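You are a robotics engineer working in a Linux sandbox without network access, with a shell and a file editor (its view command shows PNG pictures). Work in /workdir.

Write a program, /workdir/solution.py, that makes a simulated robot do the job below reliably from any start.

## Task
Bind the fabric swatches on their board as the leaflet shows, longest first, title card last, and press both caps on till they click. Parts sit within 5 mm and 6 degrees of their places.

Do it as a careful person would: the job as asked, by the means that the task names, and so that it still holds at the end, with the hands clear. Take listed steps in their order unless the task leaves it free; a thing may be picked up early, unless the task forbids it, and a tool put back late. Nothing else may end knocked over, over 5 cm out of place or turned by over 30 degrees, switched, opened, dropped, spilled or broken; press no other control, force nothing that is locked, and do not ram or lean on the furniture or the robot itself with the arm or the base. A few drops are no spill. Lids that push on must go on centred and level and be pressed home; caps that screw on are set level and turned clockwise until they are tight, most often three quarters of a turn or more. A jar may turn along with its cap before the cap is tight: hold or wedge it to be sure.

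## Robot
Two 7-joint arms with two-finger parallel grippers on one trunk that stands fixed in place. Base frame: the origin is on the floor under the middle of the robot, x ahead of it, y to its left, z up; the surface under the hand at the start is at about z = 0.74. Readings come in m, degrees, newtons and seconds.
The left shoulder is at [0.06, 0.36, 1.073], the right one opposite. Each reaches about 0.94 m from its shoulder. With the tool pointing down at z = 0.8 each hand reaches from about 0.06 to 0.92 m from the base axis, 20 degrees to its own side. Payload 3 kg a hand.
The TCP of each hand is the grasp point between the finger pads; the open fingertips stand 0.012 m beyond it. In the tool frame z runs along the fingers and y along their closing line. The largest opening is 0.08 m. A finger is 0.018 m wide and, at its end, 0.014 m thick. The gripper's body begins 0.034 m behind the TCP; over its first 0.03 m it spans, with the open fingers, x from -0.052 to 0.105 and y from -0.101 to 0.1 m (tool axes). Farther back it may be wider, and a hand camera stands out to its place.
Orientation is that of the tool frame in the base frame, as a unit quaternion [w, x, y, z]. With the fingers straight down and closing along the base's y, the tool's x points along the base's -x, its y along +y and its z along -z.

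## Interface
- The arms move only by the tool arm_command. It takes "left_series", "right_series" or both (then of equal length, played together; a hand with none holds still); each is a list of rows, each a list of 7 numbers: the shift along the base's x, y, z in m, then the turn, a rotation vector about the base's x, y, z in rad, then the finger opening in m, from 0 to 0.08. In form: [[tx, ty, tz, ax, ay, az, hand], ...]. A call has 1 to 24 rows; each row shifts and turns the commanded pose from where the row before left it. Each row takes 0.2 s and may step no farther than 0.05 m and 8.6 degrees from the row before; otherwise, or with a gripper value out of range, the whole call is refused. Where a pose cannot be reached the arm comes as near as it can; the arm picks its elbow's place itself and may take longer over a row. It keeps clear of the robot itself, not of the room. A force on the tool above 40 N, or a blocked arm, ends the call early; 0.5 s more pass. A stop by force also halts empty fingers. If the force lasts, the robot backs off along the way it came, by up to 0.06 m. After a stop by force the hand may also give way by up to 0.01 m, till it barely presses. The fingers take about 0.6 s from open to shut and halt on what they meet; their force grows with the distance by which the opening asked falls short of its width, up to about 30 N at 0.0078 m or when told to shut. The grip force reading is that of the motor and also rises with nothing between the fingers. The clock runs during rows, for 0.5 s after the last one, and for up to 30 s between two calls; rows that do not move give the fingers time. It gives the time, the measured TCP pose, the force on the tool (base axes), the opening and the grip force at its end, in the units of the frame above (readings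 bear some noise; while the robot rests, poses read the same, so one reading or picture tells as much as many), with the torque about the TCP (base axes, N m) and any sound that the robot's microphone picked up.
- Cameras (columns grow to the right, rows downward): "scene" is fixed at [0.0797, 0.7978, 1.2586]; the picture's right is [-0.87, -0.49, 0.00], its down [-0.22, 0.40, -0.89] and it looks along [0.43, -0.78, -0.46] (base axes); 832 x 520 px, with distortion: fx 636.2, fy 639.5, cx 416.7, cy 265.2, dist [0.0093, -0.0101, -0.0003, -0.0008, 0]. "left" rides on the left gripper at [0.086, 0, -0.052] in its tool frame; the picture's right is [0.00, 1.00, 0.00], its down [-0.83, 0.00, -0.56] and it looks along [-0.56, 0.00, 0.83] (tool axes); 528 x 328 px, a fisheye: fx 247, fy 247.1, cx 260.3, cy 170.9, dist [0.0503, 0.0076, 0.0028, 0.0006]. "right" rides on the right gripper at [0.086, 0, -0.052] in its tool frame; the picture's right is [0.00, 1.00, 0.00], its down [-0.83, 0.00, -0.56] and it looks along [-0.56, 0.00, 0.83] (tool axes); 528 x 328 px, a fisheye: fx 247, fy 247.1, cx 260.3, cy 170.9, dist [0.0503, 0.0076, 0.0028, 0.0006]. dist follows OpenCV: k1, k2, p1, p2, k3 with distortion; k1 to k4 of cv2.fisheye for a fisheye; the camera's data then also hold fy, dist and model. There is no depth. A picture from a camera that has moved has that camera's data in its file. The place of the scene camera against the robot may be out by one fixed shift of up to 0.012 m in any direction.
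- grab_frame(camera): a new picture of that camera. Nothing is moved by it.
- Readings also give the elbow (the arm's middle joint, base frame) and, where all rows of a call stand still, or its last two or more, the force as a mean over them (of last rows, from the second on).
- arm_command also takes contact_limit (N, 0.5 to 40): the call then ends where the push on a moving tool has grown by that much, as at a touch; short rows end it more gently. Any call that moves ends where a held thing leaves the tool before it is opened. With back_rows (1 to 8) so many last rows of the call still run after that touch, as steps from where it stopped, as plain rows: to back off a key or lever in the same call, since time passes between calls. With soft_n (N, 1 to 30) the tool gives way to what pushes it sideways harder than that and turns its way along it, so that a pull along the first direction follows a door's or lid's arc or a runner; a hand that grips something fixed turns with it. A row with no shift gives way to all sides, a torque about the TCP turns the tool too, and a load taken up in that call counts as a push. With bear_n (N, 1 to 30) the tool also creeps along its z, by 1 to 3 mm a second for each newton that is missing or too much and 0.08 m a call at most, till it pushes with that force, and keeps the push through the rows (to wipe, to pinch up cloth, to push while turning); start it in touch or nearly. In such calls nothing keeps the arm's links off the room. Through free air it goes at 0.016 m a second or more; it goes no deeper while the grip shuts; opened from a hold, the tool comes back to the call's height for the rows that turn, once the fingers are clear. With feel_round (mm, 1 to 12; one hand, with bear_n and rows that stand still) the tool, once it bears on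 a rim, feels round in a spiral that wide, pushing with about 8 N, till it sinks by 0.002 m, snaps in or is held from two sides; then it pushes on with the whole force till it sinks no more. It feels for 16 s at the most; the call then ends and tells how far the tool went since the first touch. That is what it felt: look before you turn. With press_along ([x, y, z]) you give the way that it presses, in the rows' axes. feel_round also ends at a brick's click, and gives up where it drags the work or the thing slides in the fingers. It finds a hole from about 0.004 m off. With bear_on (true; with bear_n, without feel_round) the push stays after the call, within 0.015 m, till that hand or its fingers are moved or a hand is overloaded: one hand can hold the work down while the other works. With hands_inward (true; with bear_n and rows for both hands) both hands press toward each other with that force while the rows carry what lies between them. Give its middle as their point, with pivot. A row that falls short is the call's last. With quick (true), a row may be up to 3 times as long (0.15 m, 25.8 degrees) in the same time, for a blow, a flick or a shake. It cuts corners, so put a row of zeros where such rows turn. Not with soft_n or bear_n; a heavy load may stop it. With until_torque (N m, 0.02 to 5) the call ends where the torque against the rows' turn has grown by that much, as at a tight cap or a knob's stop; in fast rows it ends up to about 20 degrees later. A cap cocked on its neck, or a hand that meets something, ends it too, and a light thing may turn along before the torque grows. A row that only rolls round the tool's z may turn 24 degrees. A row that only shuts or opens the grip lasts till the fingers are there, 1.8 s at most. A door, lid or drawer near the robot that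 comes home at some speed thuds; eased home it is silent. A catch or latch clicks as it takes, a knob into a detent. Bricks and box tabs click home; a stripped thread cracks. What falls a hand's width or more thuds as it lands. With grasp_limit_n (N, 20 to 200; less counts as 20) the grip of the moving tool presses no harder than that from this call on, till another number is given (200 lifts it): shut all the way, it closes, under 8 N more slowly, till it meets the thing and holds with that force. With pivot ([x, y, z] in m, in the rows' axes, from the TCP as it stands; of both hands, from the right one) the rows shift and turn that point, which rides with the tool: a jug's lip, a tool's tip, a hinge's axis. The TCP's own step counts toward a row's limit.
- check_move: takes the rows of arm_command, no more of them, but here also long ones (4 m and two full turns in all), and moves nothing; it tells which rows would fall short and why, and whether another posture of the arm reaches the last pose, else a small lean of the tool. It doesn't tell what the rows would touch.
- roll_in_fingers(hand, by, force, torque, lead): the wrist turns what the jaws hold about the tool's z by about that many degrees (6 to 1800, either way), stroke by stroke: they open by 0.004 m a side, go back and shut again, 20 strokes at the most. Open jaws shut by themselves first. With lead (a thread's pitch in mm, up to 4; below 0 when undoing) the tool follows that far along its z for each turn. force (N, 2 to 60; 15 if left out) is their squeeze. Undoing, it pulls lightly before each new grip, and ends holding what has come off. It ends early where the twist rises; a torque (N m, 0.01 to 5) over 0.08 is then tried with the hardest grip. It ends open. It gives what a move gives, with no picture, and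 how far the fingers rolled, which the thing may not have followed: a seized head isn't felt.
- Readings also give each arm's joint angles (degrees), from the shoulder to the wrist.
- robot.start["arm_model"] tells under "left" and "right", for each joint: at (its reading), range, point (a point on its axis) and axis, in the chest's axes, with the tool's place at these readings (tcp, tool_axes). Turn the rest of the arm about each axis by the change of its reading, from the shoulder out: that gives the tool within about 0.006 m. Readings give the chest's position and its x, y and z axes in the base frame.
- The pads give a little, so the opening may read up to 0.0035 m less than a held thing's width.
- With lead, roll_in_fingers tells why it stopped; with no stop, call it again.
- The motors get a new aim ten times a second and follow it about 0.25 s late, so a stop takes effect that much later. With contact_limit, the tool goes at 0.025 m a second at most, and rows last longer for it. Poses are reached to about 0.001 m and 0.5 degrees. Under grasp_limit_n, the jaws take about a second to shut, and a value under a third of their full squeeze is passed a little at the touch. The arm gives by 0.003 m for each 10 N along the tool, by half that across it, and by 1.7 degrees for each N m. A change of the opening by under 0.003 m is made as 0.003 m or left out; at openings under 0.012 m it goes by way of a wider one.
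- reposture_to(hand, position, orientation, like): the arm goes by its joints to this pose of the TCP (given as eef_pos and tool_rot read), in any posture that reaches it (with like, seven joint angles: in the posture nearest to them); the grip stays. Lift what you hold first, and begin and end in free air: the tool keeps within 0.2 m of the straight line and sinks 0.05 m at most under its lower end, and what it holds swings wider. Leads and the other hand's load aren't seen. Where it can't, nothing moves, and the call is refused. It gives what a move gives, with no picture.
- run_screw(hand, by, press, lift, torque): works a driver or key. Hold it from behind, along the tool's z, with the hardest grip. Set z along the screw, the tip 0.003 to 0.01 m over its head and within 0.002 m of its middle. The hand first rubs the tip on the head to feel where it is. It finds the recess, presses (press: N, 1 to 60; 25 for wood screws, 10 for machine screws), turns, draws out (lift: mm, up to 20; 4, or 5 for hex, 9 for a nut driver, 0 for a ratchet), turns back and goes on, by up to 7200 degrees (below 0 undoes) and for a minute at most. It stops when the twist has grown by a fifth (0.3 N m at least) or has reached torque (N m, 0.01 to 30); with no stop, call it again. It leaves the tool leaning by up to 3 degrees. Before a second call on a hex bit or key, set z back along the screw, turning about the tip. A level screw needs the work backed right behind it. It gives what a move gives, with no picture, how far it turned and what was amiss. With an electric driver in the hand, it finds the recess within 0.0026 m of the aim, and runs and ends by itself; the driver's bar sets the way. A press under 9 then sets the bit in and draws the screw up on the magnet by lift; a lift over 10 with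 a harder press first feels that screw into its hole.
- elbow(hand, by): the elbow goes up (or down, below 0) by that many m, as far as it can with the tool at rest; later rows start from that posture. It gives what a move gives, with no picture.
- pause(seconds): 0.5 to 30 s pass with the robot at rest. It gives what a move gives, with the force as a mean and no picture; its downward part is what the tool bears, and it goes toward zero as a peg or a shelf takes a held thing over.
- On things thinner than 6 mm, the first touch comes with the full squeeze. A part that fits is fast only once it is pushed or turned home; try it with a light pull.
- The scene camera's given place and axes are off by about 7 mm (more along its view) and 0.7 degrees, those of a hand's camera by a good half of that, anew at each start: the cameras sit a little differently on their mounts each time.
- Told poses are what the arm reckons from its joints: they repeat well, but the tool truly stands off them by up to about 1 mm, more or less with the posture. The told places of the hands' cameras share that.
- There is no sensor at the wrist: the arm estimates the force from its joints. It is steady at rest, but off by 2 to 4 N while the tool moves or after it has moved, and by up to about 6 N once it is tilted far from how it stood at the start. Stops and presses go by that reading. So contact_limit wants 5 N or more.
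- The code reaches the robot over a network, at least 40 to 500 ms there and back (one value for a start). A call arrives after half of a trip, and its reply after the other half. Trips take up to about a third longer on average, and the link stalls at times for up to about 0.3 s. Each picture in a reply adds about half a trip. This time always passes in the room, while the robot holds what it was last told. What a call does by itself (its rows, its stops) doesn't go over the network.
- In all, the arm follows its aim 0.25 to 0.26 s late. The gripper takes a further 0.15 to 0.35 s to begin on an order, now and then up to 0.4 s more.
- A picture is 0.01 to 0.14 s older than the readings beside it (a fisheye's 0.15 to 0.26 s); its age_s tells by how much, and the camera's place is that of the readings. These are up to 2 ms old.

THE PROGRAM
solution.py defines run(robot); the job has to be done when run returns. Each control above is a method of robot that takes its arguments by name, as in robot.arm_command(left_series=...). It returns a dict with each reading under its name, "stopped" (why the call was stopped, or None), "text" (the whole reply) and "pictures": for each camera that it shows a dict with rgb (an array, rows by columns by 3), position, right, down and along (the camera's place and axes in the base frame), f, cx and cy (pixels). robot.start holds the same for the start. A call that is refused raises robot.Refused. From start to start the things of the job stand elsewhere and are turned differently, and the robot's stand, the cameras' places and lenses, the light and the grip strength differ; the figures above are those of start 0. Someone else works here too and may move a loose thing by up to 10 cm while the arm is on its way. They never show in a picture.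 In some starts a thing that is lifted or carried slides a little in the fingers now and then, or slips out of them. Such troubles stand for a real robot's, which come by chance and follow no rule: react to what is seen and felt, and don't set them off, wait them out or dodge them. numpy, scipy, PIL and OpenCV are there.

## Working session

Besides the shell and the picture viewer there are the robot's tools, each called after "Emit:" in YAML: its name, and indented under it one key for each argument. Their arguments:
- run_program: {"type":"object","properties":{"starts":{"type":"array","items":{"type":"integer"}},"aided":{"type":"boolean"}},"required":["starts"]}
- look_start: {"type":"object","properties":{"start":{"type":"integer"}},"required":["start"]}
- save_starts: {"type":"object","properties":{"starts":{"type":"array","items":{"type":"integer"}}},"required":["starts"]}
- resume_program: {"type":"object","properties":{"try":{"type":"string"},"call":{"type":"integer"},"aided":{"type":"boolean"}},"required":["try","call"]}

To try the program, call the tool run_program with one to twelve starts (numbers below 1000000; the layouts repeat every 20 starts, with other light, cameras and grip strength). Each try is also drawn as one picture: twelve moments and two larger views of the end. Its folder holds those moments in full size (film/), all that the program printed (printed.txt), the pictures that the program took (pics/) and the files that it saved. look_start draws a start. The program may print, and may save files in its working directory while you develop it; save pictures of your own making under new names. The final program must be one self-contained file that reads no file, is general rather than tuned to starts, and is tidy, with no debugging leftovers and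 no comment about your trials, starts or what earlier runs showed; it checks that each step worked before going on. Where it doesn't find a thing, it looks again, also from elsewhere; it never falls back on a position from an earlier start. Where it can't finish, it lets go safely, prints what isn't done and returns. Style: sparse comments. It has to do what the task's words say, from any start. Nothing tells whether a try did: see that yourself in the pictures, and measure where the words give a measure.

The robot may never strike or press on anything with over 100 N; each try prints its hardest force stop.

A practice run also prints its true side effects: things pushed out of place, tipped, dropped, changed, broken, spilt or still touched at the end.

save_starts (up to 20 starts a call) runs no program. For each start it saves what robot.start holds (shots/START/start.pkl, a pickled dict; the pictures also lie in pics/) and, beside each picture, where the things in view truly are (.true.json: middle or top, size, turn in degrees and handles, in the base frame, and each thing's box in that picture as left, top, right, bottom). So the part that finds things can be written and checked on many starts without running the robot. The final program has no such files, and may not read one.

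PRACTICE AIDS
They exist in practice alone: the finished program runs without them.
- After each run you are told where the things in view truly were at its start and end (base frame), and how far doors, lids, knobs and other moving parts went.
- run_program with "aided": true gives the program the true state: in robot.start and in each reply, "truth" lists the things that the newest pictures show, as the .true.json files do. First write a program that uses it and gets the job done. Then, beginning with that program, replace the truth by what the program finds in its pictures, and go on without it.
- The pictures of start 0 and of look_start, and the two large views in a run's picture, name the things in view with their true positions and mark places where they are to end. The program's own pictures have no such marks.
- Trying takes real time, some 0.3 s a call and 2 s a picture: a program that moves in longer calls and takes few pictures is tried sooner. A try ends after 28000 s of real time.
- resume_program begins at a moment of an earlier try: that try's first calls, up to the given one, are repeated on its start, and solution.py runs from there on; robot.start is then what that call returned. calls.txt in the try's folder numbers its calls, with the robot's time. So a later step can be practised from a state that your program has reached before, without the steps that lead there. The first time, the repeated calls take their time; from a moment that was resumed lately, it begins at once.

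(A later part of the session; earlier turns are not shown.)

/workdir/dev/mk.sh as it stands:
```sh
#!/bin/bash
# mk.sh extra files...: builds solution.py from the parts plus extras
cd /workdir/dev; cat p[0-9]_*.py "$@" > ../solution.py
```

```bash
cd /workdir/dev; cat p5_hand.py p6_scene.py
```

```text
# ---------------------------------------------------------------- moving

LENS = np.array([0.086, 0, -0.052])
# Boxes round the hand's body, its camera and the wrist (tool frame).
BODY = np.array([[[-0.023, -0.103, -0.06], [0.023, 0.103, -0.035]],
                 [[-0.053, -0.02, -0.12], [0.033, 0.02, -0.049]],
                 [[-0.033, -0.103, -0.12], [0.033, 0.103, -0.06]],
                 [[0.072, -0.018, -0.09], [0.113, 0.018, -0.049]],
                 [[-0.06, -0.06, -0.25], [0.06, 0.06, -0.12]]])
BODY_CORNERS = np.vstack([lattice(*box.T) for box in BODY])


def posture(yaw, lean):
    """Tool axes with the camera toward yaw and the fingers leaning that way by lean (degrees)."""
    return turn(yaw, lean) * [1, -1, -1]


def lean_of(axes):
    return elevation(axes[:, 0])


def sight_angles(pose, points):
    """How far back from the tool's z the camera sees the points: its picture begins at -4 degrees, the fingers at 48."""
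    local = (points - pose[0]) @ pose[1] - LENS
    return np.degrees(np.arctan2(-local[:, 0], local[:, 2]))


def finger_depth(axes):
    """How far the fingertips stand below the TCP."""
    return 0.012 * -axes[2, 2] + 0.009 * abs(axes[2, 0])


def landing(pose, openings, points):
    """How far above the pose the hand, coming down, meets the table or a point, with its fingers anywhere in openings."""
    inner, outer = np.array(openings) / 2
    finger = np.array([[[-0.009, inner, -0.012], [0.009, outer + 0.014, 0.012]],
                       [[-0.011, inner + 0.003, -0.024], [0.011, outer + 0.021, -0.012]],
                       [[-0.012, inner + 0.006, -0.036], [0.012, outer + 0.028, -0.024]]])
    boxes = np.vstack([finger, finger * [1, -1, 1], BODY[:4]])
    up = np.where(abs(pose[1][2]) < 1e-6, 1e-6, pose[1][2])
    points = points[np.hypot(*(points - pose[0])[:, :2].T) < 0.14]
    times = (((points - pose[0]) @ pose[1]).T[None, None] - boxes[..., None]) / up[:, None]
    enter, leave = times.min(1).max(1), times.max(1).min(1)
    return float(np.max(leave[enter < leave], initial=TABLE - pose[0][2] - (boxes * up).min(1).sum(1).min()))


def strain(slack):
    return 2 * ramp(-slack, -0.035, 0) if slack > 2 * MM else np.inf


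class Hand:
    def __init__(self, robot, name):
        self.robot, self.name = robot, name
        self.side = 1 if name == "left" else -1
        self.shoulder = np.array(robot.start["chest position"]) + robot.start["arm_model"][name]["point"][0]
        self.camera = Camera()
        self.grip, self.held, self.released = 0.08, None, None
        self.leaflet, self.parked, self.heard = np.inf, False, ""
        self._read(robot.start)

    def _read(self, reply):
        w, x, y, z = reply[self.name + "_tool_rot"]
        self.tcp, self.axes = np.array(reply[self.name + "_eef_pos"]), Rotation.from_quat([x, y, z, w]).as_matrix()
        self.opening, self.stopped, self.reply = reply[self.name + "_opening"], reply.get("stopped"), reply
        if self.held and ("left the tool" in (self.stopped or "") or abs(self.opening - self.held.width) > 5 * MM):
            self._lose()
        self._listen(reply)

    def _lose(self):
        if self.held:
            self.released, self.held = self.load, None

    def _listen(self, reply):
        self.heard += "".join(line for line in reply["text"].splitlines() if line.startswith("heard"))

    @property
    def pose(self):
        return self.tcp, self.axes

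    @property
    def load(self):
        """The held thing in the base frame."""
        return self.held.carried_by(*self.pose)

    @property
    def wound_up(self):
        joints = self.reply[self.name + "_joint angles"]
        return abs(joints[0]) > 75 or abs(joints[2]) > 65 or abs(joints[4]) > 100

    def winding(self, axes):
        """The tool's heading, counted the way that this wrist can turn."""
        middle = 115 * self.side
        return middle + wrap(heading(axes[:, 1]) + 90 - middle)

    def slack(self, *poses):
        """Roughly how far the poses lie inside the arm's reach and the wrist's range, and in front of the leaflet."""
        spare = []
        for tcp, axes in poses:
            flange = tcp - 0.207 * axes[:, 2] - self.shoulder
            outward = flange - axes[:, 2] * (flange @ axes[:, 2])
            wrist = flange - 0.088 * outward / np.linalg.norm(outward)
            stretch = np.linalg.norm(wrist)
            forearm = elevation(wrist) - 12 - np.degrees(np.arccos(min(1, (stretch + 0.0476 / stretch) / 0.786)))
            bend = 90 + forearm - np.degrees(np.arcsin(axes[:, 2] @ turn(heading(flange))[:, 0]))
            roll = self.side * (self.winding(axes) - heading(flange))
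            body = tcp + BODY_CORNERS @ axes.T
            gap = self.leaflet + np.min(LEAFLET_SLOPE * (body[:, 2] - TABLE) - body[:, 0])
            spare += [0.719 - stretch, (roll + 32) * 3 * MM, (295 - roll) * 3 * MM, max(bend + 6, 1) * 3 * MM, 3 * gap + 6 * MM]
        return min(spare)

    def drawn_in(self, tcp, axes):
        """The pose, or the nearest one toward the shoulder that has some slack."""
        inward = turn(heading(self.shoulder - tcp))[:, 0]
        poses = [(tcp + pull * inward, axes) for pull in np.arange(0, 0.2, 0.01)]
        return max(poses, key=lambda pose: min(self.slack(pose), 0.01))

    def lookout(self, point, axes, height, slant=0.0):
        """The pose at that height from which the camera looks back at the point, by slant from straight down if it can."""
        angle = np.radians(np.clip(lean_of(axes) + slant, 16, 36))
        ray, lens = axes @ [-np.sin(angle), 0, np.cos(angle)], axes @ LENS
        return point - lens - ray * (point[2] - height - lens[2]) / ray[2], axes

    def between(self, start, goal, shares):
        (p, a), (q, b) = start, goal
        first, last = self.winding(a), self.winding(b)
        rest = Rotation.from_matrix(turn(-last) @ b @ a.T @ turn(first)).as_rotvec()
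        return [(p + t * (q - p), turn(first + t * (last - first)) @ spin(t * rest) @ turn(-first) @ a) for t in shares]

    def rows(self, start, goal, step=0.035):
        (_, a), (_, b) = self.between(start, goal, (0, 0.1))
        angle = 10 * np.degrees(Rotation.from_matrix(b @ a.T).magnitude())
        count = int(np.ceil(max(np.linalg.norm(goal[0] - start[0]) / step, angle / 7.0, 1)))
        poses = self.between(start, goal, np.linspace(0, 1, count + 1))
        return [[*(q - p), *Rotation.from_matrix(b @ a.T).as_rotvec(), self.grip] for (p, a), (q, b) in zip(poses, poses[1:])]

    def still(self, count):
        return [[0.0] * 6 + [self.grip]] * count

    def play(self, rows, **options):
        """Runs the rows; tells whether they ran to their end."""
        for i in range(0, len(rows), 24):
            series = {self.name + "_series": np.array(rows[i:i + 24], float).tolist()}
            self._read(self.robot.arm_command(**series, **options))
            self.parked = False
            if self.stopped or "out of reach" in self.reply["text"]:
                return False
        return True

    def move(self, tcp, axes=None, step=0.035, **options):
        goal = np.array(tcp, float), self.axes if axes is None else axes
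        done = self.play(self.rows(self.pose, goal, step) + self.still(1), **options)
        return done and np.linalg.norm(self.tcp - goal[0]) < 4 * MM

    def rise(self, z=CARRY):
        return self.tcp[2] > z or self.move(at_height(self.tcp, z))

    def lower(self, tcp, axes):
        """Goes down to the pose, slowly at the end, or till something is touched; tells whether it got there."""
        near = tcp + 4 * MM * UP, axes
        self.play(self.rows(self.pose, near) + self.rows(near, (tcp, axes), MM) + self.still(1), contact_limit=9)
        there = np.linalg.norm(self.tcp - tcp) < 2.5 * MM
        if self.stopped and there:
            self.move(self.tcp + 0.7 * MM * UP)
        return there

    def _via(self, start, goal):
        """A pose halfway, drawn toward the shoulder as far as the turn on the way needs."""
        (tcp, axes), = self.between(start, goal, [0.5])
        inward, enough, shares = turn(heading(self.shoulder - tcp))[:, 0], min(self.slack(start, goal), 0.012), [0.3, 0.6, 0.99]
        return max(((tcp + pull * inward, axes) for pull in np.arange(0, 0.15, 0.02)),
                   key=lambda via: min(enough, self.slack(*self.between(start, via, shares), *self.between(goal, via, shares))))

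    def _hop(self, tcp, axes, height):
        start, over, rows = self.pose, (at_height(tcp, height), axes), []
        if self.tcp[2] < height - 3 * MM:
            start = at_height(self.tcp, height), self.axes
            rows += self.rows(self.pose, start) + self.still(1)
        via = self._via(start, over)
        rows += self.rows(start, via) + self.rows(via, over) + self.still(1)
        if tcp[2] < height:
            rows += self.rows(over, (tcp, axes)) + self.still(1)
        return self.play(rows) and np.linalg.norm(self.tcp - tcp) < 4 * MM

    def travel(self, tcp, axes):
        """Goes over everything on the table to the pose; a wound-up arm is straightened on the way."""
        tcp, height = np.array(tcp, float), max(CARRY, tcp[2])
        if self._hop(tcp, axes, height):
            return True
        if self.stopped:
            return False
        self.park(straighten=True)
        return self._hop(tcp, axes, height)

    def park(self, straighten=False):
        if self.parked and not straighten:
            return
        tcp, axes = np.array([0.58, 0.44 * self.side, 0.92]), posture(35 * self.side, 5)
        if not self._hop(tcp, axes, tcp[2]) or straighten or self.wound_up:
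            x, y, z, w = Rotation.from_matrix(axes).as_quat()
            try:
                self._read(self.robot.reposture_to(hand=self.name, position=tcp.tolist(), orientation=[w, x, y, z],
                                                   like=[-9, 8, 0, 135, 0, 35, -150]))
            except self.robot.Refused:
                return
        self.parked = True

    def settle(self, tcp, axes):
        """Corrects the pose until the held thing stands where it should."""
        lever = self.held.place
        for gain in (1.0, 0.8, 0.6, 0.6, 0.5, 0.6, 0.5, 0.5):
            twist = Rotation.from_matrix(axes @ self.axes.T).as_rotvec()
            miss = tcp + axes @ lever - self.tcp - self.axes @ lever
            if np.hypot(*miss[:2]) < 0.3 * MM and abs(miss[2]) < 1.2 * MM and np.linalg.norm(twist) < 0.012:
                return True
            twist = twist * (np.linalg.norm(twist) > 0.006)
            by = (miss - np.cross(twist, self.axes @ lever)) * gain
            if not self.play(self.rows(self.pose, (self.tcp + by, spin(twist * gain) @ self.axes))):
                return False
        return np.linalg.norm(miss) < 2 * MM

    def set_grip(self, opening, **options):
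        self._lose()
        self.grip = opening
        self.play(self.still(4), **options)

    def grasp(self, thing, force):
        """Shuts the fingers; tells whether they hold something of the thing's width, and opens them again if not."""
        opening = self.grip
        self.set_grip(0.0, grasp_limit_n=force)
        if abs(self.opening - thing.width) < 3.5 * MM:
            self.held = thing.held_by(*self.pose)
        else:
            self.set_grip(opening)
        return self.held is not None

    def look(self):
        reply = self.robot.grab_frame(camera=self.name)
        self._listen(reply)
        return View(reply["pictures"][self.name], self.camera, self.tcp, self.axes, self.opening)


# ---------------------------------------------------------------- the scene

class Scene:
    """Where the things were last seen, and how far the work has got."""

    def __init__(self):
        self.cards, self.tints, self.rests, self.caps = [], [], [], []
        self.board, self.bound, self.capped = None, 0, 0
        self.leaflet = np.inf

    @property
    def card(self):
        """The card whose turn it is."""
        return self.cards[self.bound]

    def lay_out(self, cards, tints):
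        """Notes the cards, the rests under them and, right behind the farthest thing, the foot of the leaflet."""
        self.cards, self.tints = cards, tints
        comb = np.vstack([patch(-0.055, 0.055, 0.014, -THICK), patch(-0.009, 0.009, 0.044, SPINE_TOP - ON_REST)])
        self.rests = [card.points(comb + [MARGIN - card.length / 2, 0, 0]) for card in cards]
        self.leaflet = 12 * MM + max(points[:, 0].max() for points in [self.surfaces(), self.card.corners()])

    def surfaces(self, skip=1):
        """Points on the flat things, leaving out so many of the loose cards that come next."""
        board = self.board
        parts = self.rests + [card.skin() for card in self.cards[self.bound + skip:]]
        parts += [board.points(patch(MARGIN - LENGTHS[i], MARGIN, WIDTH / 2, stack_top(i + 1))) for i in range(self.bound)]
        return np.vstack(parts + [board.points(patch(BOARD_END - BOARD_L, BOARD_END, BOARD_W / 2, BOARD_TOP))])

    def obstacles(self, but=(), posts=(0, 1)):
        """Points on the tops of all things but the card whose turn it is and the given caps."""
        caps = [cap for cap in self.caps if cap not in but]
        caps += [Cap(at_height(tip, CAP_HOME), turn(0)) for tip in self.board.tips[:self.capped]]
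        tips = [self.board.tips[post] + (POST_R + MM) * circle(8) for post in posts]
        return np.vstack([self.surfaces(), *tips] + [cap.skin() for cap in caps])

    def ways_out(self, thing, dead_ends):
        """Straight slides of a thing, each with its cost and that of the way on to a place with room for the fingers."""
        frame, fixed, reach = turn(thing.yaw), self.obstacles(but=self.caps), 30
        half, cells = np.ptp(thing.corners() @ frame, axis=0)[:2] / 2, np.arange(-reach, reach + 1)
        places = (thing.skin().mean(0) + 0.01 * lattice(cells, cells) @ frame.T).reshape(len(cells), -1, 3)

        def covered(points, margin):
            scale = frame[:, :2] / (half + margin)
            return cKDTree(points @ scale).query_ball_point(places @ scale, 1, p=np.inf, return_length=True)

        outside = np.linalg.norm(places[..., :2] - np.clip(places[..., :2], *OPEN_TABLE), axis=2)
        under, tried = covered(fixed, -MM), cKDTree(np.array(dead_ends)[:, :2]).query(places[..., :2])[0]
        toll = 0.3 + (under > 0) + np.sqrt(under) / 6 + outside / 0.05
        roomy = (covered(self.obstacles(but=[thing]), [0.008, 0.026]) == 0) & (outside < 0.05) & (tried > 0.03)
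        onward = np.where(roomy, np.linalg.norm(places - MID_TABLE, axis=2) / 0.1 + outside / 0.005, 1e3)
        for _ in cells:
            onward = np.minimum(onward, cv2.erode(onward, ring(0.5)) + toll)

        up = thing.axes[:, 2] if isinstance(thing, Card) else UP
        underside, ways = (thing.corners() @ up).min(), []
        for way in np.round(circle(8)).astype(int):
            path = tuple(reach + np.outer(way[:2], range(14)))
            steps = 0.01 * np.outer(range(14), frame @ way)
            hits = [np.sum((thing.gaps(fixed - step) < 0) & ((fixed - step) @ up > underside + 2.5 * MM)) for step in steps]
            costs = np.cumsum(toll[path]) * np.linalg.norm(way) + 2 * onward[path] + 6 * (tried[path] < 0.015)
            costs += np.maximum.accumulate(hits) / 4
            ways += [(costs[n], steps[n]) for n in (2, 4, 6, 9, 13)]
        return ways

    def which(self, card):
        """Index of a card that was seen again; only one that has been in the hand can lie face down."""
        if card.title:
            return TITLE
        if card.face_down:
            return min(self.bound, TITLE - 1)
        return int(np.argmin([np.linalg.norm(card.tint - tint) for tint in self.tints[:TITLE]]))

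    def note_board(self, view):
        """Updates the board if it shows; tells whether it stands where it was expected."""
        old, new = self.board, find_board(view, self.bound, self.capped, self.board)
        self.board = new or old
        return old.stands_like(new)

    def note_cards(self, view):
        """Updates the loose cards that show in the picture; tells whether the next one is among them."""
        seen = {}
        for card in sorted(find_cards(view, self.tints[self.bound:]), key=lambda card: card.support - card.face_down):
            seen[self.which(card)] = card
        if self.bound not in seen:
            card = fit_card(view, self.card, level=self.card.tilt < 1)
            if card.support > 0.7 and self.looks_like_next(view, card):
                seen[self.bound] = card
        for index, card in seen.items():
            old = self.cards[index]
            moved = apart(view.hit(view.project(card.place), old.place[2]), old.place) > 8 * MM or abs(wrap(card.yaw - old.yaw)) > 8
            if index == self.bound or (index > self.bound and moved):
                card.length = LENGTHS[index]
                self.cards[index] = self.come_to_rest(view, card, index == self.bound)
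        return self.bound in seen

    def looks_like_next(self, view, card, least=0.2):
        back, card = shows_back(view, card), copy.copy(card)
        if back or card.face_down:
            return back and card.face_down
        return read_fabric(view, card) > least and np.argmin([np.linalg.norm(card.tint - t) for t in self.tints]) == self.bound

    def come_to_rest(self, view, card, on_top):
        """A level card is moved along the line of sight to the height of what it seems to lie on."""
        under = self.surfaces() if on_top else NOTHING
        levels = ON_REST, TABLE + THICK, np.max(under[card.gaps(under) < -3 * MM, 2], initial=TABLE) + THICK
        z = min(levels, key=lambda z: abs(z - card.place[2]))
        if card.tilt < 1 and abs(card.place[2] - z) < 5.5 * min(card.grain + 0.1 * MM, MM):
            return card.moved(view.hit(view.project(card.place), z))
        return card

    def note_card_home(self, view):
        """Counts the next card as bound if the picture shows it on both posts, and tells whether it does."""
        board = find_board(view, self.bound + 1, known=self.board)
        if not board:
            return False
        home = at_height(board.place, stack_top(self.bound + 1))
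        card = fit_card(view, self.card.moved(home, turn(board.yaw)))
        if card.support < 0.6 or np.linalg.norm(card.place - home) > 3 * MM:
            return False
        view, card.face_down = view.without(*board.posts(home[2])), False
        if not (self.looks_like_next(view, card, 0.6) and starts_in_place(view, card, self.tints[self.bound])):
            return False
        self.board, self.bound = board, self.bound + 1
        return True

    def note_caps(self, view):
        """Adds the loose caps that show in the picture, and forgets those that should show and don't."""
        tops, seen = cKDTree(self.surfaces(0)), []
        for pixel in brass_blobs(view):
            ray = np.array([view.hit(pixel, z) for z in np.arange(CAP_HOME, TABLE + CAP_H / 2 - MM, -2 * MM)])
            resting = np.r_[tops.query(ray - CAP_H / 2 * UP)[0][:-1] < 3 * MM, True]
            cap = best_cap([view], ray[np.argmax(resting)], 6)
            taken = [*self.board.tips[:self.capped], *(other.place for other in seen)]
            if cap.support > 0.45 and cap.place[0] < self.leaflet + 0.05 and all(apart(cap.place, p) > 1.4 * CAP_R for p in taken):
                seen.append(cap)
        self.caps = seen + [cap for cap in self.caps if all(apart(cap.place, new.place) > 1.6 * CAP_R for new in seen)
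                            and not (view.sees(cap.place + 3 * CAP_R * circle(8)).all() and view.grain(cap.place) < MM)]


def cards_on_rests(view):
    return [card.moved(view.hit(view.project(card.place), ON_REST)) for card in find_cards(view)]


def group_sightings(views):
    groups = []
    for view in views:
        for card in find_cards(view):
            pixels = view.project(card.points(HOLES))
            place = view.hit(pixels, ON_REST).mean(0)
            near = [group for first, group in groups if apart(first, place) < 0.025]
            if not near:
                groups.append((place, []))
            (near[0] if near else groups[-1][1]).append((view, pixels, 0.25 * card.grain))
    return [group for _, group in groups]


def rank_cards(sightings):
    """The cards in binding order with their tints, or None if some are missing."""
    groups = []
    for card in sorted(sightings, key=lambda card: card.grain):
        near = [g for g in groups if apart(g[0].place, card.place) < 0.02 and np.linalg.norm(g[0].tint - card.tint) < 0.25]
        if not near:
            groups.append([])
        (near[0] if near else groups[-1]).append(card)
    cost = np.ones((len(LENGTHS), len(groups)))
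    for j, group in enumerate(groups):
        lengths = [card.length for card in group if card.length]
        if group[0].title:
            cost[TITLE, j] = 0.01 * group[0].grain
        elif lengths:
            cost[:TITLE, j] = abs(LENGTHS[:TITLE] - np.median(lengths))
    rows, cols = linear_sum_assignment(cost ** 2)
    if len(rows) < len(LENGTHS) or cost[rows, cols].max() > 9 * MM:
        return None
    cards = [Card(groups[j][0].place, groups[j][0].axes, LENGTHS[i], i == TITLE) for i, j in zip(rows, cols)]
    tints = [np.median([card.tint for card in groups[j]], 0) for j in cols]
    if min(np.linalg.norm(a - b) for i, a in enumerate(tints[:TITLE]) for b in tints[:i]) < 0.05:
        return None
    return cards, tints
```

```bash
cd /workdir/dev; cat p3_cards.py; cat dbg.py inject.py rep.py
```

```text
# ---------------------------------------------------------------- cards

class Card(Thing):
    """Its frame lies on its top face midway between the holes, with x toward the punched end."""

    width = WIDTH

    def __init__(self, place, axes, length=None, title=False):
        super().__init__(place, axes)
        self.length, self.title, self.tint, self.grain = length, title, np.zeros(2), MM

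    def corners(self, margin=0.0):
        ends = [MARGIN - (self.length or LENGTHS[TITLE]) - margin, MARGIN + margin]
        return self.points(lattice(ends, [-WIDTH / 2 - margin, WIDTH / 2 + margin], [-THICK, 0]))

    def skin(self):
        return self.points(patch(MARGIN - self.length, MARGIN, WIDTH / 2, 0))

    def lies_like(self, other):
        near = np.linalg.norm(self.place - other.place) < 8 * MM and np.linalg.norm(self.axes - other.axes) < 0.15
        return near and self.face_down == other.face_down


def card_edges(card):
    """Points on a card's edges, their normals, their weights and whether they lie on its outline."""
    rows = [(hole + HOLE_R * normal, normal, 1.0, False) for normal in circle(16) for hole in HOLES]
    for y in np.linspace(-24, 24, 13) * MM:
        rows.append(([MARGIN, y, 0], [1, 0, 0], 0.8, True))
        if not (card.title or card.face_down):
            rows.append(([-MARGIN, y, 0], [1, 0, 0], 0.3, False))
    body_width = BACKING if card.face_down and not card.title else WIDTH
    for x in np.arange(10 * MM, MARGIN - min(card.length or LENGTHS[TITLE], 0.11) + 5 * MM, -4 * MM):
        width, weight = (WIDTH, 0.6) if x > -MARGIN else (body_width, 0.4)
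        rows += [([x, side * width / 2, 0], [0, side, 0], weight, True) for side in (-1, 1)]
    return [np.array(column) for column in zip(*rows)]


def fit_card(view, card, level=True, windows=(2.5, 1.5, 1.0)):
    """The card moved onto its edges in the picture; a level card keeps its tilt."""
    card = copy.copy(card)
    local, normals, weights, outline = card_edges(card)
    along = np.cross(normals, UP)
    free = [0, 1, 2, 5] if level else list(range(6))
    first = card.place, card.axes
    for window in windows:
        grain = float(view.grain(card.place))
        half = max(window * MM, 2 * grain)
        offsets = np.linspace(-half, half, 21)
        spread = np.where(np.arange(len(local)) < 32, 0.3, 1.3)[:, None] * np.linspace(-1, 1, 3) * MM
        probes = (local[:, None, None] + offsets[None, :, None, None] * normals[:, None, None]
                  + spread[:, None, :, None] * along[:, None, None])
        step = 0.6 * grain * normals[:, None, None]
        ahead, behind = (view.colour(card.points(probes + s * step)).mean(2) for s in (1, -1))
        bright = np.maximum(ahead, behind).max((1, 2))[:, None] + 15
        shift, strength = best_step(np.linalg.norm(ahead - behind, axis=2) / bright, offsets)

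        eye = (view.place - card.place) @ card.axes - local
        facing = np.sum(eye * normals, 1)
        usable = view.sees(card.points(probes[:, ::10, 1])).all(1) & ~(outline & (facing * THICK > 0.5 * MM * eye[:, 2]))
        weight = weights * usable * ramp(strength, 0.03, 0.12)
        # An edge point fixes the card only across the plane through the edge and the camera.
        across = normals - np.outer(facing / eye[:, 2], UP)
        jacobian = np.hstack([across, np.cross(local, across)])[:, free]
        drift = np.r_[(card.place - first[0]) @ card.axes, Rotation.from_matrix(first[1].T @ card.axes).as_rotvec()][free]
        prior = np.diag(0.3 * grain / np.array([0.01, 0.01, 0.01, 0.1, 0.2, 0.2])[free])
        x, miss = np.zeros(len(free)), shift
        for scale in np.geomspace(half, 0.5 * grain, 6):
            w = weight / np.sqrt(1 + (miss / scale) ** 2)
            x = np.linalg.lstsq(np.vstack([jacobian * w[:, None], prior]), np.r_[shift * w, -prior @ drift], rcond=None)[0]
            miss = shift - jacobian @ x
        move = np.zeros(6)
        move[free] = x
        card.place, card.axes = card.points(move[:3]), card.axes @ spin(move[3:])
    good = (strength > 0.05) & (abs(miss) < max(0.45 * MM, 0.9 * grain))
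    card.support = float(np.sum(good * usable * weights) / max(np.sum(usable * weights), 35))
    card.grain = grain
    return card


def light_spots(colour):
    light = cv2.GaussianBlur(np.log(colour.mean(2) + 10), (0, 0), 0.8)
    return cv2.morphologyEx(light, cv2.MORPH_TOPHAT, np.ones((5, 5), np.uint8))


def fabric_profile(view, card):
    """Chroma, pattern strength and visibility of the strip behind the card's header, by millimetres from its end."""
    xs = MARGIN - np.arange(-4, 200) * MM
    points = card.points(lattice(xs, np.arange(-25, 26) * MM)).reshape(len(xs), 51, 3)
    colour, seen = view.colour(points), view.sees(points)
    spots, lanes = light_spots(colour), [np.s_[:, 1:10], np.s_[:, 41:50]]
    pattern = np.stack([spots[lane].max(1) for lane in lanes], 1)
    pattern = cv2.morphologyEx(pattern, cv2.MORPH_CLOSE, np.ones((9, 1), np.uint8))
    tint = np.stack([chroma(colour[lane].mean(1)) for lane in lanes], 1)
    visible = np.stack([seen[lane].all(1) for lane in lanes], 1)
    return tint[4:], pattern[4:], visible[4:]


def read_fabric(view, card):
    """Sets the card's tint and, if its far end shows, its length; returns how much it looks like fabric."""
    tint, pattern, visible = fabric_profile(view, card)
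    near = visible[30:58]
    if near.sum() < 16:
        return 0.0
    card.tint, usual = tint[30:58][near].mean(0), np.median(pattern[30:58][near])
    tint = cv2.blur(tint, (1, 7))
    off = np.linalg.norm(tint - card.tint, axis=2)
    vivid = np.linalg.norm(card.tint)
    like = 1 - ramp(off, 0.03 + 0.3 * vivid, 0.05 + 0.6 * vivid)
    if vivid < VIVID:
        like = np.minimum(like, ramp(pattern / usual, 0.35, 0.65))
    votes = ((2 * like - 1) * visible).sum(1)
    end = 55 + int(np.argmax(np.cumsum(votes[55:185])))
    card.length = (end + (5 if vivid < VIVID else 1)) * MM if visible[end - 4:end + 10].any(1).all() else None
    woody = np.linalg.norm(card.tint - WOOD) < 0.16
    return float(np.mean(like[30:58][near]) * max(ramp(usual, 0.03, 0.1), ramp(vivid, 0.1, 0.4) * (0.5 if woody else 1)))


def starts_in_place(view, card, tint):
    """Whether the card's colour or pattern begins where its pose wants it, and not a header's length farther back."""
    xs = np.arange(4, 11) if card.title else np.arange(-25, -14)
    points = card.points(lattice(xs * MM, np.arange(-25, 26) * MM)).reshape(len(xs), 51, 3)
    colour, shown = view.colour(points), view.sees(points)
    if shown.mean() < 0.5:
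        return False
    if card.title:
        return is_title(np.median(colour[shown], 0))
    if np.linalg.norm(tint) < VIVID:
        darkest, usual = np.percentile(colour[shown], (3, 50))
        return darkest > 0.55 * usual and np.percentile(light_spots(colour)[shown], 90) > 0.075
    return np.linalg.norm(chroma(colour[shown].mean(0)) - tint) < 0.55 * np.linalg.norm(tint)


def shows_back(view, card):
    """Whether the title card shows no lettering, or a swatch only its bare backing; if that is hidden, what was known."""
    points = card.points(lattice(np.arange(-42, -6) * MM, np.arange(-23, 24) * MM)).reshape(36, 47, 3)
    colour, shown = view.colour(points), view.sees(points)
    body, behind, header = np.s_[:26], np.s_[22:26], np.s_[33:]
    if min(shown[rows].mean() for rows in (body, behind, header)) < 0.5:
        return card.face_down
    if card.title:
        red, green, _ = cv2.blur(colour, (3, 3))[body][shown[body]].T + 1
        return np.ptp(np.percentile(red - green * np.median(red / green), (20, 90))) < 0.16 * np.median(green)
    seam = np.subtract(*(np.log(np.median(colour[rows][shown[rows]], 0) + 6) for rows in (behind, header)))
    return abs(seam).max() < 0.22 and np.percentile(light_spots(colour)[body][shown[body]], 95) < 0.05


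def is_title(colour):
    return chroma(colour)[0] < -0.3


def best_pose(view, card):
    """The card fitted as lying level or, where that fits clearly worse, as tilted."""
    card.face_down = shows_back(view, fit_card(view, card))
    level = fit_card(view, card)
    margin = 0.02 + 0.06 * ramp(level.grain, 0.7 * MM, 1.1 * MM)
    if level.support + margin > 0.99 or level.grain > 1.3 * MM:
        return level
    guesses = [card.moved(card.place, card.axes @ spin(np.radians([roll, pitch, 0])))
               for roll, pitch in ((0, 0), (0, 12), (0, -12), (0, 26), (0, -26), (16, 0), (-16, 0), (16, 16), (-16, 16))]
    free = max((fit_card(view, guess, False, (3.5, 2.0, 1.0)) for guess in guesses), key=lambda fit: fit.support)
    possible = free.corners()[:, 2].min() > TABLE - 5 * MM
    return free if possible and free.tilt > 4 and free.support > level.support + margin else level


def hole_pairs(view):
    """Middles and headings of the pairs of dark spots that may be a card's holes."""
    step, height = 0.8 * MM, view.place[2] - ON_REST
    grid = level_grid(view.place, min(0.3, 1.5 * height), min(0.32, 1.7 * height), step, ON_REST)
    light = cv2.GaussianBlur(np.log(view.colour(grid)[..., 1] + 10), (0, 0), 1.0)
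    usable = cv2.erode((view.sees(grid) & (view.grain(grid) < 2.1 * MM)).astype(np.uint8), ring(7))
    score = (cv2.erode(light, ring(5.8 * MM / step)) - cv2.GaussianBlur(light, (0, 0), 1.3)) * usable
    holes = [grid[at] for at in peaks(score, 0.12, 9)[:80]]
    for i, a in enumerate(holes):
        for b in holes[:i]:
            scale = HOLE_GAP / max(apart(a, b), MM)
            if 1 - 0.055 / height < scale < 1.06 + 0.012 / height:
                middle = (a + b) / 2
                yield view.place + (middle - view.place) * (scale if abs(scale - 1) > 0.04 else 1), heading(a - b)


def find_cards(view, tints=None):
    """The cards whose two holes show in the picture: level ones or, in any pose, those of the given tints."""
    plain = lattice(np.array([-9, -6.5, 6.5, 9]) * MM, np.linspace(-23, 23, 12) * MM)
    cards = []
    for middle, across in hole_pairs(view):
        header = view.colour(middle + plain @ turn(across + 90).T)
        header = header[chroma(header)[:, 1] > -0.25]
        if len(header) < 0.65 * len(plain) or np.log(header[:, 1] + 10).std() > 0.3 or chroma(header).std(0).max() > 0.07:
            continue
        title = is_title(header.mean(0))
        if not title and np.linalg.norm(chroma(header.mean(0))) > 0.22:
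            continue
        options, scores = [], []
        for side in (90, -90):
            card = (fit_card if tints is None else best_pose)(view, Card(middle, turn(across + side), title=title))
            score = read_fabric(view, card) * card.support
            card.face_down = tints is not None and shows_back(view, card)
            if title:
                score *= card.tint[0] < -0.3
            elif card.face_down:
                score = 0.5 * ramp(card.support, 0.7, 0.83) * (card.grain < 1.4 * MM)
            elif tints is not None:
                score *= 1 - ramp(min(np.linalg.norm(card.tint - tint) for tint in tints), 0.09, 0.16)
            options.append(card)
            scores.append(score)
        card = options[int(np.argmax(scores))]
        if card.support > 0.5 and max(scores) > 0.3 and min(scores) < 0.8 * max(scores):
            cards.append(card)
    return cards




import pickle
def log(*a):
    print(*[np.round(x,4) if isinstance(x,(np.ndarray,float)) else x for x in a],file=open('log.txt','a'))
_play=Hand.play
def play(self,rows,**o):
    r=_play(self,rows,**o); L=self.reply; h=self.name
    snd=[l for l in L['text'].split('\n') if l.startswith('heard')]
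    st=(L['stopped'] or '').split('): ')[-1][:45]
    log('  play',h[0],len(rows),o or '','->',L[h+'_eef_pos'],'hd %.0f ln %.0f'%(self.winding(self.axes),lean_of(self.axes)),'F',L[h+'_wrist_force'],'op',L[h+'_opening'],'t',L['t'],st and 'STOP '+st,snd or '',[l[:160] for l in L['text'].split('\n') if 'out of reach' in l] or '')
    return r
Hand.play=play
COUNT=[0]; TRUTH=[None]
def look(self,name=''):
    r=self.robot.grab_frame(camera=self.name); self._listen(r)
    d={k:v for k,v in self.reply.items() if k!='pictures'}
    d['pic']=r['pictures'][self.name]; d['cam']=self.name; d['truth']=TRUTH[0]=r.get('truth'); d['error']=self.camera.error.copy(); d['gain']=self.camera.gain.copy()
    f='v%03d%s.pkl'%(COUNT[0],name); COUNT[0]+=1
    pickle.dump(d,open(f,'wb')); log('  look',f)
    v=View(d['pic'],self.camera,self.tcp,self.axes,self.opening); v.truth=d['truth']; v.name=f
    return v
Hand.look=look
def trace(cls,name,show=None):
    f=getattr(cls,name)
    def g(self,*a,**k):
        r=f(self,*a,**k)
        log(name.upper(),show(self,r,*a,**k) if show else r)
        return r
    setattr(cls,name,g)
def r1(x): return np.round(np.asarray(x,float),1).tolist()
def showheld(h):
    if not h: return None
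    return 'pos %s lean %.1f roll %.1f yaw %.1f'%(r1(-h.place@h.axes*1000),lean_of(h.axes.T),np.degrees(h.axes[1,2]),np.degrees(h.axes[1,0]))
def showcard(c):
    s='DOWN '*int(c.face_down)+'at %s yaw %.0f pitch %.0f roll %.0f sup %.2f'%(r1(c.place*1000),c.yaw,elevation(c.axes[:,0]),elevation(c.axes[:,1]),c.support)
    for t in TRUTH[0] or []:
        if t['name'] in('fabric swatch','title card') and abs(t['size'][1]-c.length)<0.003:
            s+=' | err %s true tilt %d'%(r1((c.points([MARGIN-c.length/2,0,-THICK/2])-t['centre'])*1000),t['tilt'])
    return s
def showcap(c):
    if not c: return None
    s='at %s dome %.0f/%.0f sup %.2f'%(r1(c.place*1000),heading(c.axes[:,2]),c.tilt,c.support)
    T=[t for t in TRUTH[0] or [] if 'cap' in t['name']]
    if T:
        t=min(T,key=lambda t:apart(t['centre'],c.place)); s+=' | err %s true tilt %d yaw %d'%(r1((c.place-t['centre'])*1000),t['tilt'],t['yaw'])
    return s
trace(Job,'calibrate',lambda s,r,h,v,a:(h.name,bool(r),np.round(np.degrees(h.camera.error[:3]),2).tolist(),r1(h.camera.error[3:]*1000)))
trace(Job,'plan_card',lambda s,r:'%d %s %s'%(s.scene.bound,r and '%s %s op %s'%(r[0].name,showheld(r[1]),r[2]),showcard(s.scene.card)))
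trace(Job,'regard_card',lambda s,r,h:showheld(h.held))
trace(Job,'pick_card'); trace(Job,'thread_card',lambda s,r,h:'HELD' if h.held else ''); trace(Scene,'note_card_home')
trace(Job,'seek_card',lambda s,r,n:s.scene.bound<8 and showcard(s.scene.card)); trace(Job,'seek_board'); trace(Job,'shove')
_pd=Job.put_down
def put_down(self,hand):
    if hand.held: log('PUT_DOWN')
    return _pd(self,hand)
Job.put_down=put_down
_park=Hand.park
def park(self,straighten=False):
    if straighten: log('STRAIGHTEN',self.name)
    return _park(self,straighten)
Hand.park=park
_fb=find_board
def find_board(v,c,k=False,known=None):
    b=_fb(v,c,k,known); log('  board',b and (r1(b.place*1000),r1(b.yaw),r1(apart(*b.tips)*1000),r1(rim_match(v,b,c)))); return b
trace(Job,'examine_cap',lambda s,r,c:showcap(r))
trace(Job,'plan_cap',lambda s,r,c:r and '%s hd %.0f lean %.0f op %s off %s'%(r[0].name,r[0].winding(r[2]),lean_of(r[2]),r[3],r1(r[1]*1000)))
trace(Job,'pick_cap')
trace(Job,'regard_cap',lambda s,r,h:h.held and r1(h.axes@h.held.place@turn(h.winding(h.axes))*1000))
trace(Job,'set_cap'); trace(Job,'press_cap')
_run=run
def run(robot):
    import traceback
    try: _run(robot)
    except Exception:
        log(traceback.format_exc()); raise


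CHANCE=0.7
_rng=[None]; _doom={'at':None,'n':{}}
_grasp=Hand.grasp
def grasp(self,thing,force):
    r=_grasp(self,thing,force)
    if _rng[0] is None: _rng[0]=np.random.default_rng(int(abs(np.asarray(self.robot.start['pictures']['left']['rgb'],float).sum())))
    key=getattr(thing,'length','cap'); n=_doom['n'].get(key,0); _doom['at']=None
    if r and _rng[0].random()<(0.75 if key=='cap' else CHANCE) and n<(3 if key=='cap' else 1):
        _doom['n'][key]=n+1; _doom['at']=_rng[0].random(); _doom['calls']=0
    return r
Hand.grasp=grasp
_play2=Hand.play
def play2(self,rows,**o):
    if self.held and _doom['at'] is not None and not o:
        _doom['calls']+=1; u=_doom['at']
        if (_doom['calls']==1 and u<0.12) or (_doom['calls']==2 and u<0.92) or _doom['calls']==3:
            k=int(len(rows)*(_rng[0].random()*0.6 if _doom['calls']==1 else _rng[0].random())); _doom['at']=None
            w=self.held.width+0.012
            if k>20: _play2(self,rows[:k-3]); rows=rows[k-3:]; k=3
            rows=[list(r) for r in rows[:k+3]]+self.still(2)
            for r in rows[k:]: r[6]=w
            log('INJECTED DROP'); h=self.held; self.held=None
            _play2(self,rows); self.stopped='left the tool'; self.held=h; self._lose()
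            return False
    return _play2(self,rows,**o)
Hand.play=play2
FLIP=0.2
_bind=Job.bind_card
def bind_card(self):
    scene=self.scene; card=scene.card
    if _rng[0] is not None and _rng[0].random()<FLIP*(2 if card.title else 1):
        log('INJECTED FLIP')
        card.face_down=True; self.setbacks=0
        plan=self.plan_card()
        if plan:
            hand,held,opening=plan
            self.make_room(hand); hand.grip=opening
            tcp,axes=held.tool_pose(card.place,card.axes)
            hand.travel(at_height(tcp,0.83),axes); hand.move(tcp+0.028*UP); hand.lower(tcp,axes); _grasp(hand,card,20); hand.rise()
            _doom['at']=None; _doom['n'][card.length]=1
            self.put_down(hand); self.seek_card(hand.released.place)
        else: card.face_down=False
    return _bind(self)
Job.bind_card=bind_card
import sys,glob,os,re
from collections import Counter
K={'PICK_CARD False':'pickF','HELD':'held','HOME False':'homeF','SEEK_CARD':'seekC','SEEK_BOARD':'seekB','PICK_CAP False':'capF','SET_CAP False':'setF','EXAMINE_CAP None':'exF','out of reach':'oor','STRAIGHTEN':'str','left the':'slip','INJECTED':'inj','PUT_DOWN':'put','SHOVE':'shove','Traceback':'TRACE','passed its limit':'40N'}
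for r in sorted(glob.glob(f'/workdir/runs/{sys.argv[1]}_start*'),key=lambda r:int(r.split('start')[1])):
    L=open(r+'/log.txt').read().split('\n') if os.path.exists(r+'/log.txt') else []
    P=open(r+'/printed.txt').read().strip().split('\n') if os.path.exists(r+'/printed.txt') else ['']
    c=Counter(); caps=False
    for l in L:
        for k,v in K.items():
            if k in l: c[v]+=1
        caps|=l.startswith('EXAMINE_CAP')
        if "'contact_limit': 7}" in l and 'STOP' in l: c['capmiss' if caps else 'touch7']+=1
        if "'contact_limit': 9}" in l and 'STOP' in l: c['touch9']+=1
        if re.search(r"'contact_limit': (22|30)}",l): c['hard']+=1
    print(os.path.basename(r),' / '.join(P)[:110],' '.join(f'{k}={v}' for k,v in c.items()))
    import pickle,numpy as np
    last={}; first={}
    fs=sorted(glob.glob(r+'/v*.pkl'))
    for f in fs[:16]+fs[16:][-25:]:
        T=pickle.load(open(f,'rb'))['truth'] or []
        T=[t for t in T if 'size' in t]
        for t in T:
            k=(t['name'],round(t['size'][1],3),t['centre'][1]>0 if 'rest' in t['name'] else 0)
            if 'cap' in t['name']: continue
            first.setdefault(k,t); last[k]=t
        caps=[t for t in T if 'cap' in t['name']]
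    B=[t for k,t in last.items() if 'board' in k[0]]
    if not B: continue
    B=B[0]; a=np.radians(B['yaw']+90); ax=np.array([np.cos(a),np.sin(a)]); ay=np.array([-ax[1],ax[0]])
    bad=[]
    for k,t in last.items():
        if k[0] in('fabric swatch','title card'):
            i=round((0.168-k[1])/0.015); d=np.array(t['centre'][:2])-B['centre'][:2]
            e=(d@ax-(0.0675+0.013-k[1]/2),d@ay,t['centre'][2]-(0.7545+0.005*i)); dy=(t['yaw']-B['yaw']+90)%180-90
            if max(map(abs,e))>0.003 or abs(dy)>3 or t['tilt']>3: bad.append((i,np.round(np.array(e)*1000).tolist(),dy,t['tilt']))
        elif 'board' not in k[0]:
            d=np.linalg.norm(np.subtract(t['centre'],first[k]['centre']))
            if d>0.005: bad.append((k[0],round(d,3),t['yaw']-first[k]['yaw']))
    print('     END',bad or 'cards ok','caps',[(t['centre'][2],t['tilt']) for t in caps],'board moved %.0f'%(1000*np.linalg.norm(np.subtract(B['centre'],[t for k,t in first.items() if 'board' in k[0]][0]['centre']))))
```

```bash
cd /workdir/dev; mkdir -p ../keep/v5; cp p*.py ../keep/v5/; ./mk.sh dbg.py; python -c "import ast;ast.parse(open('/workdir/solution.py').read())"
```

```text
(no output)
```

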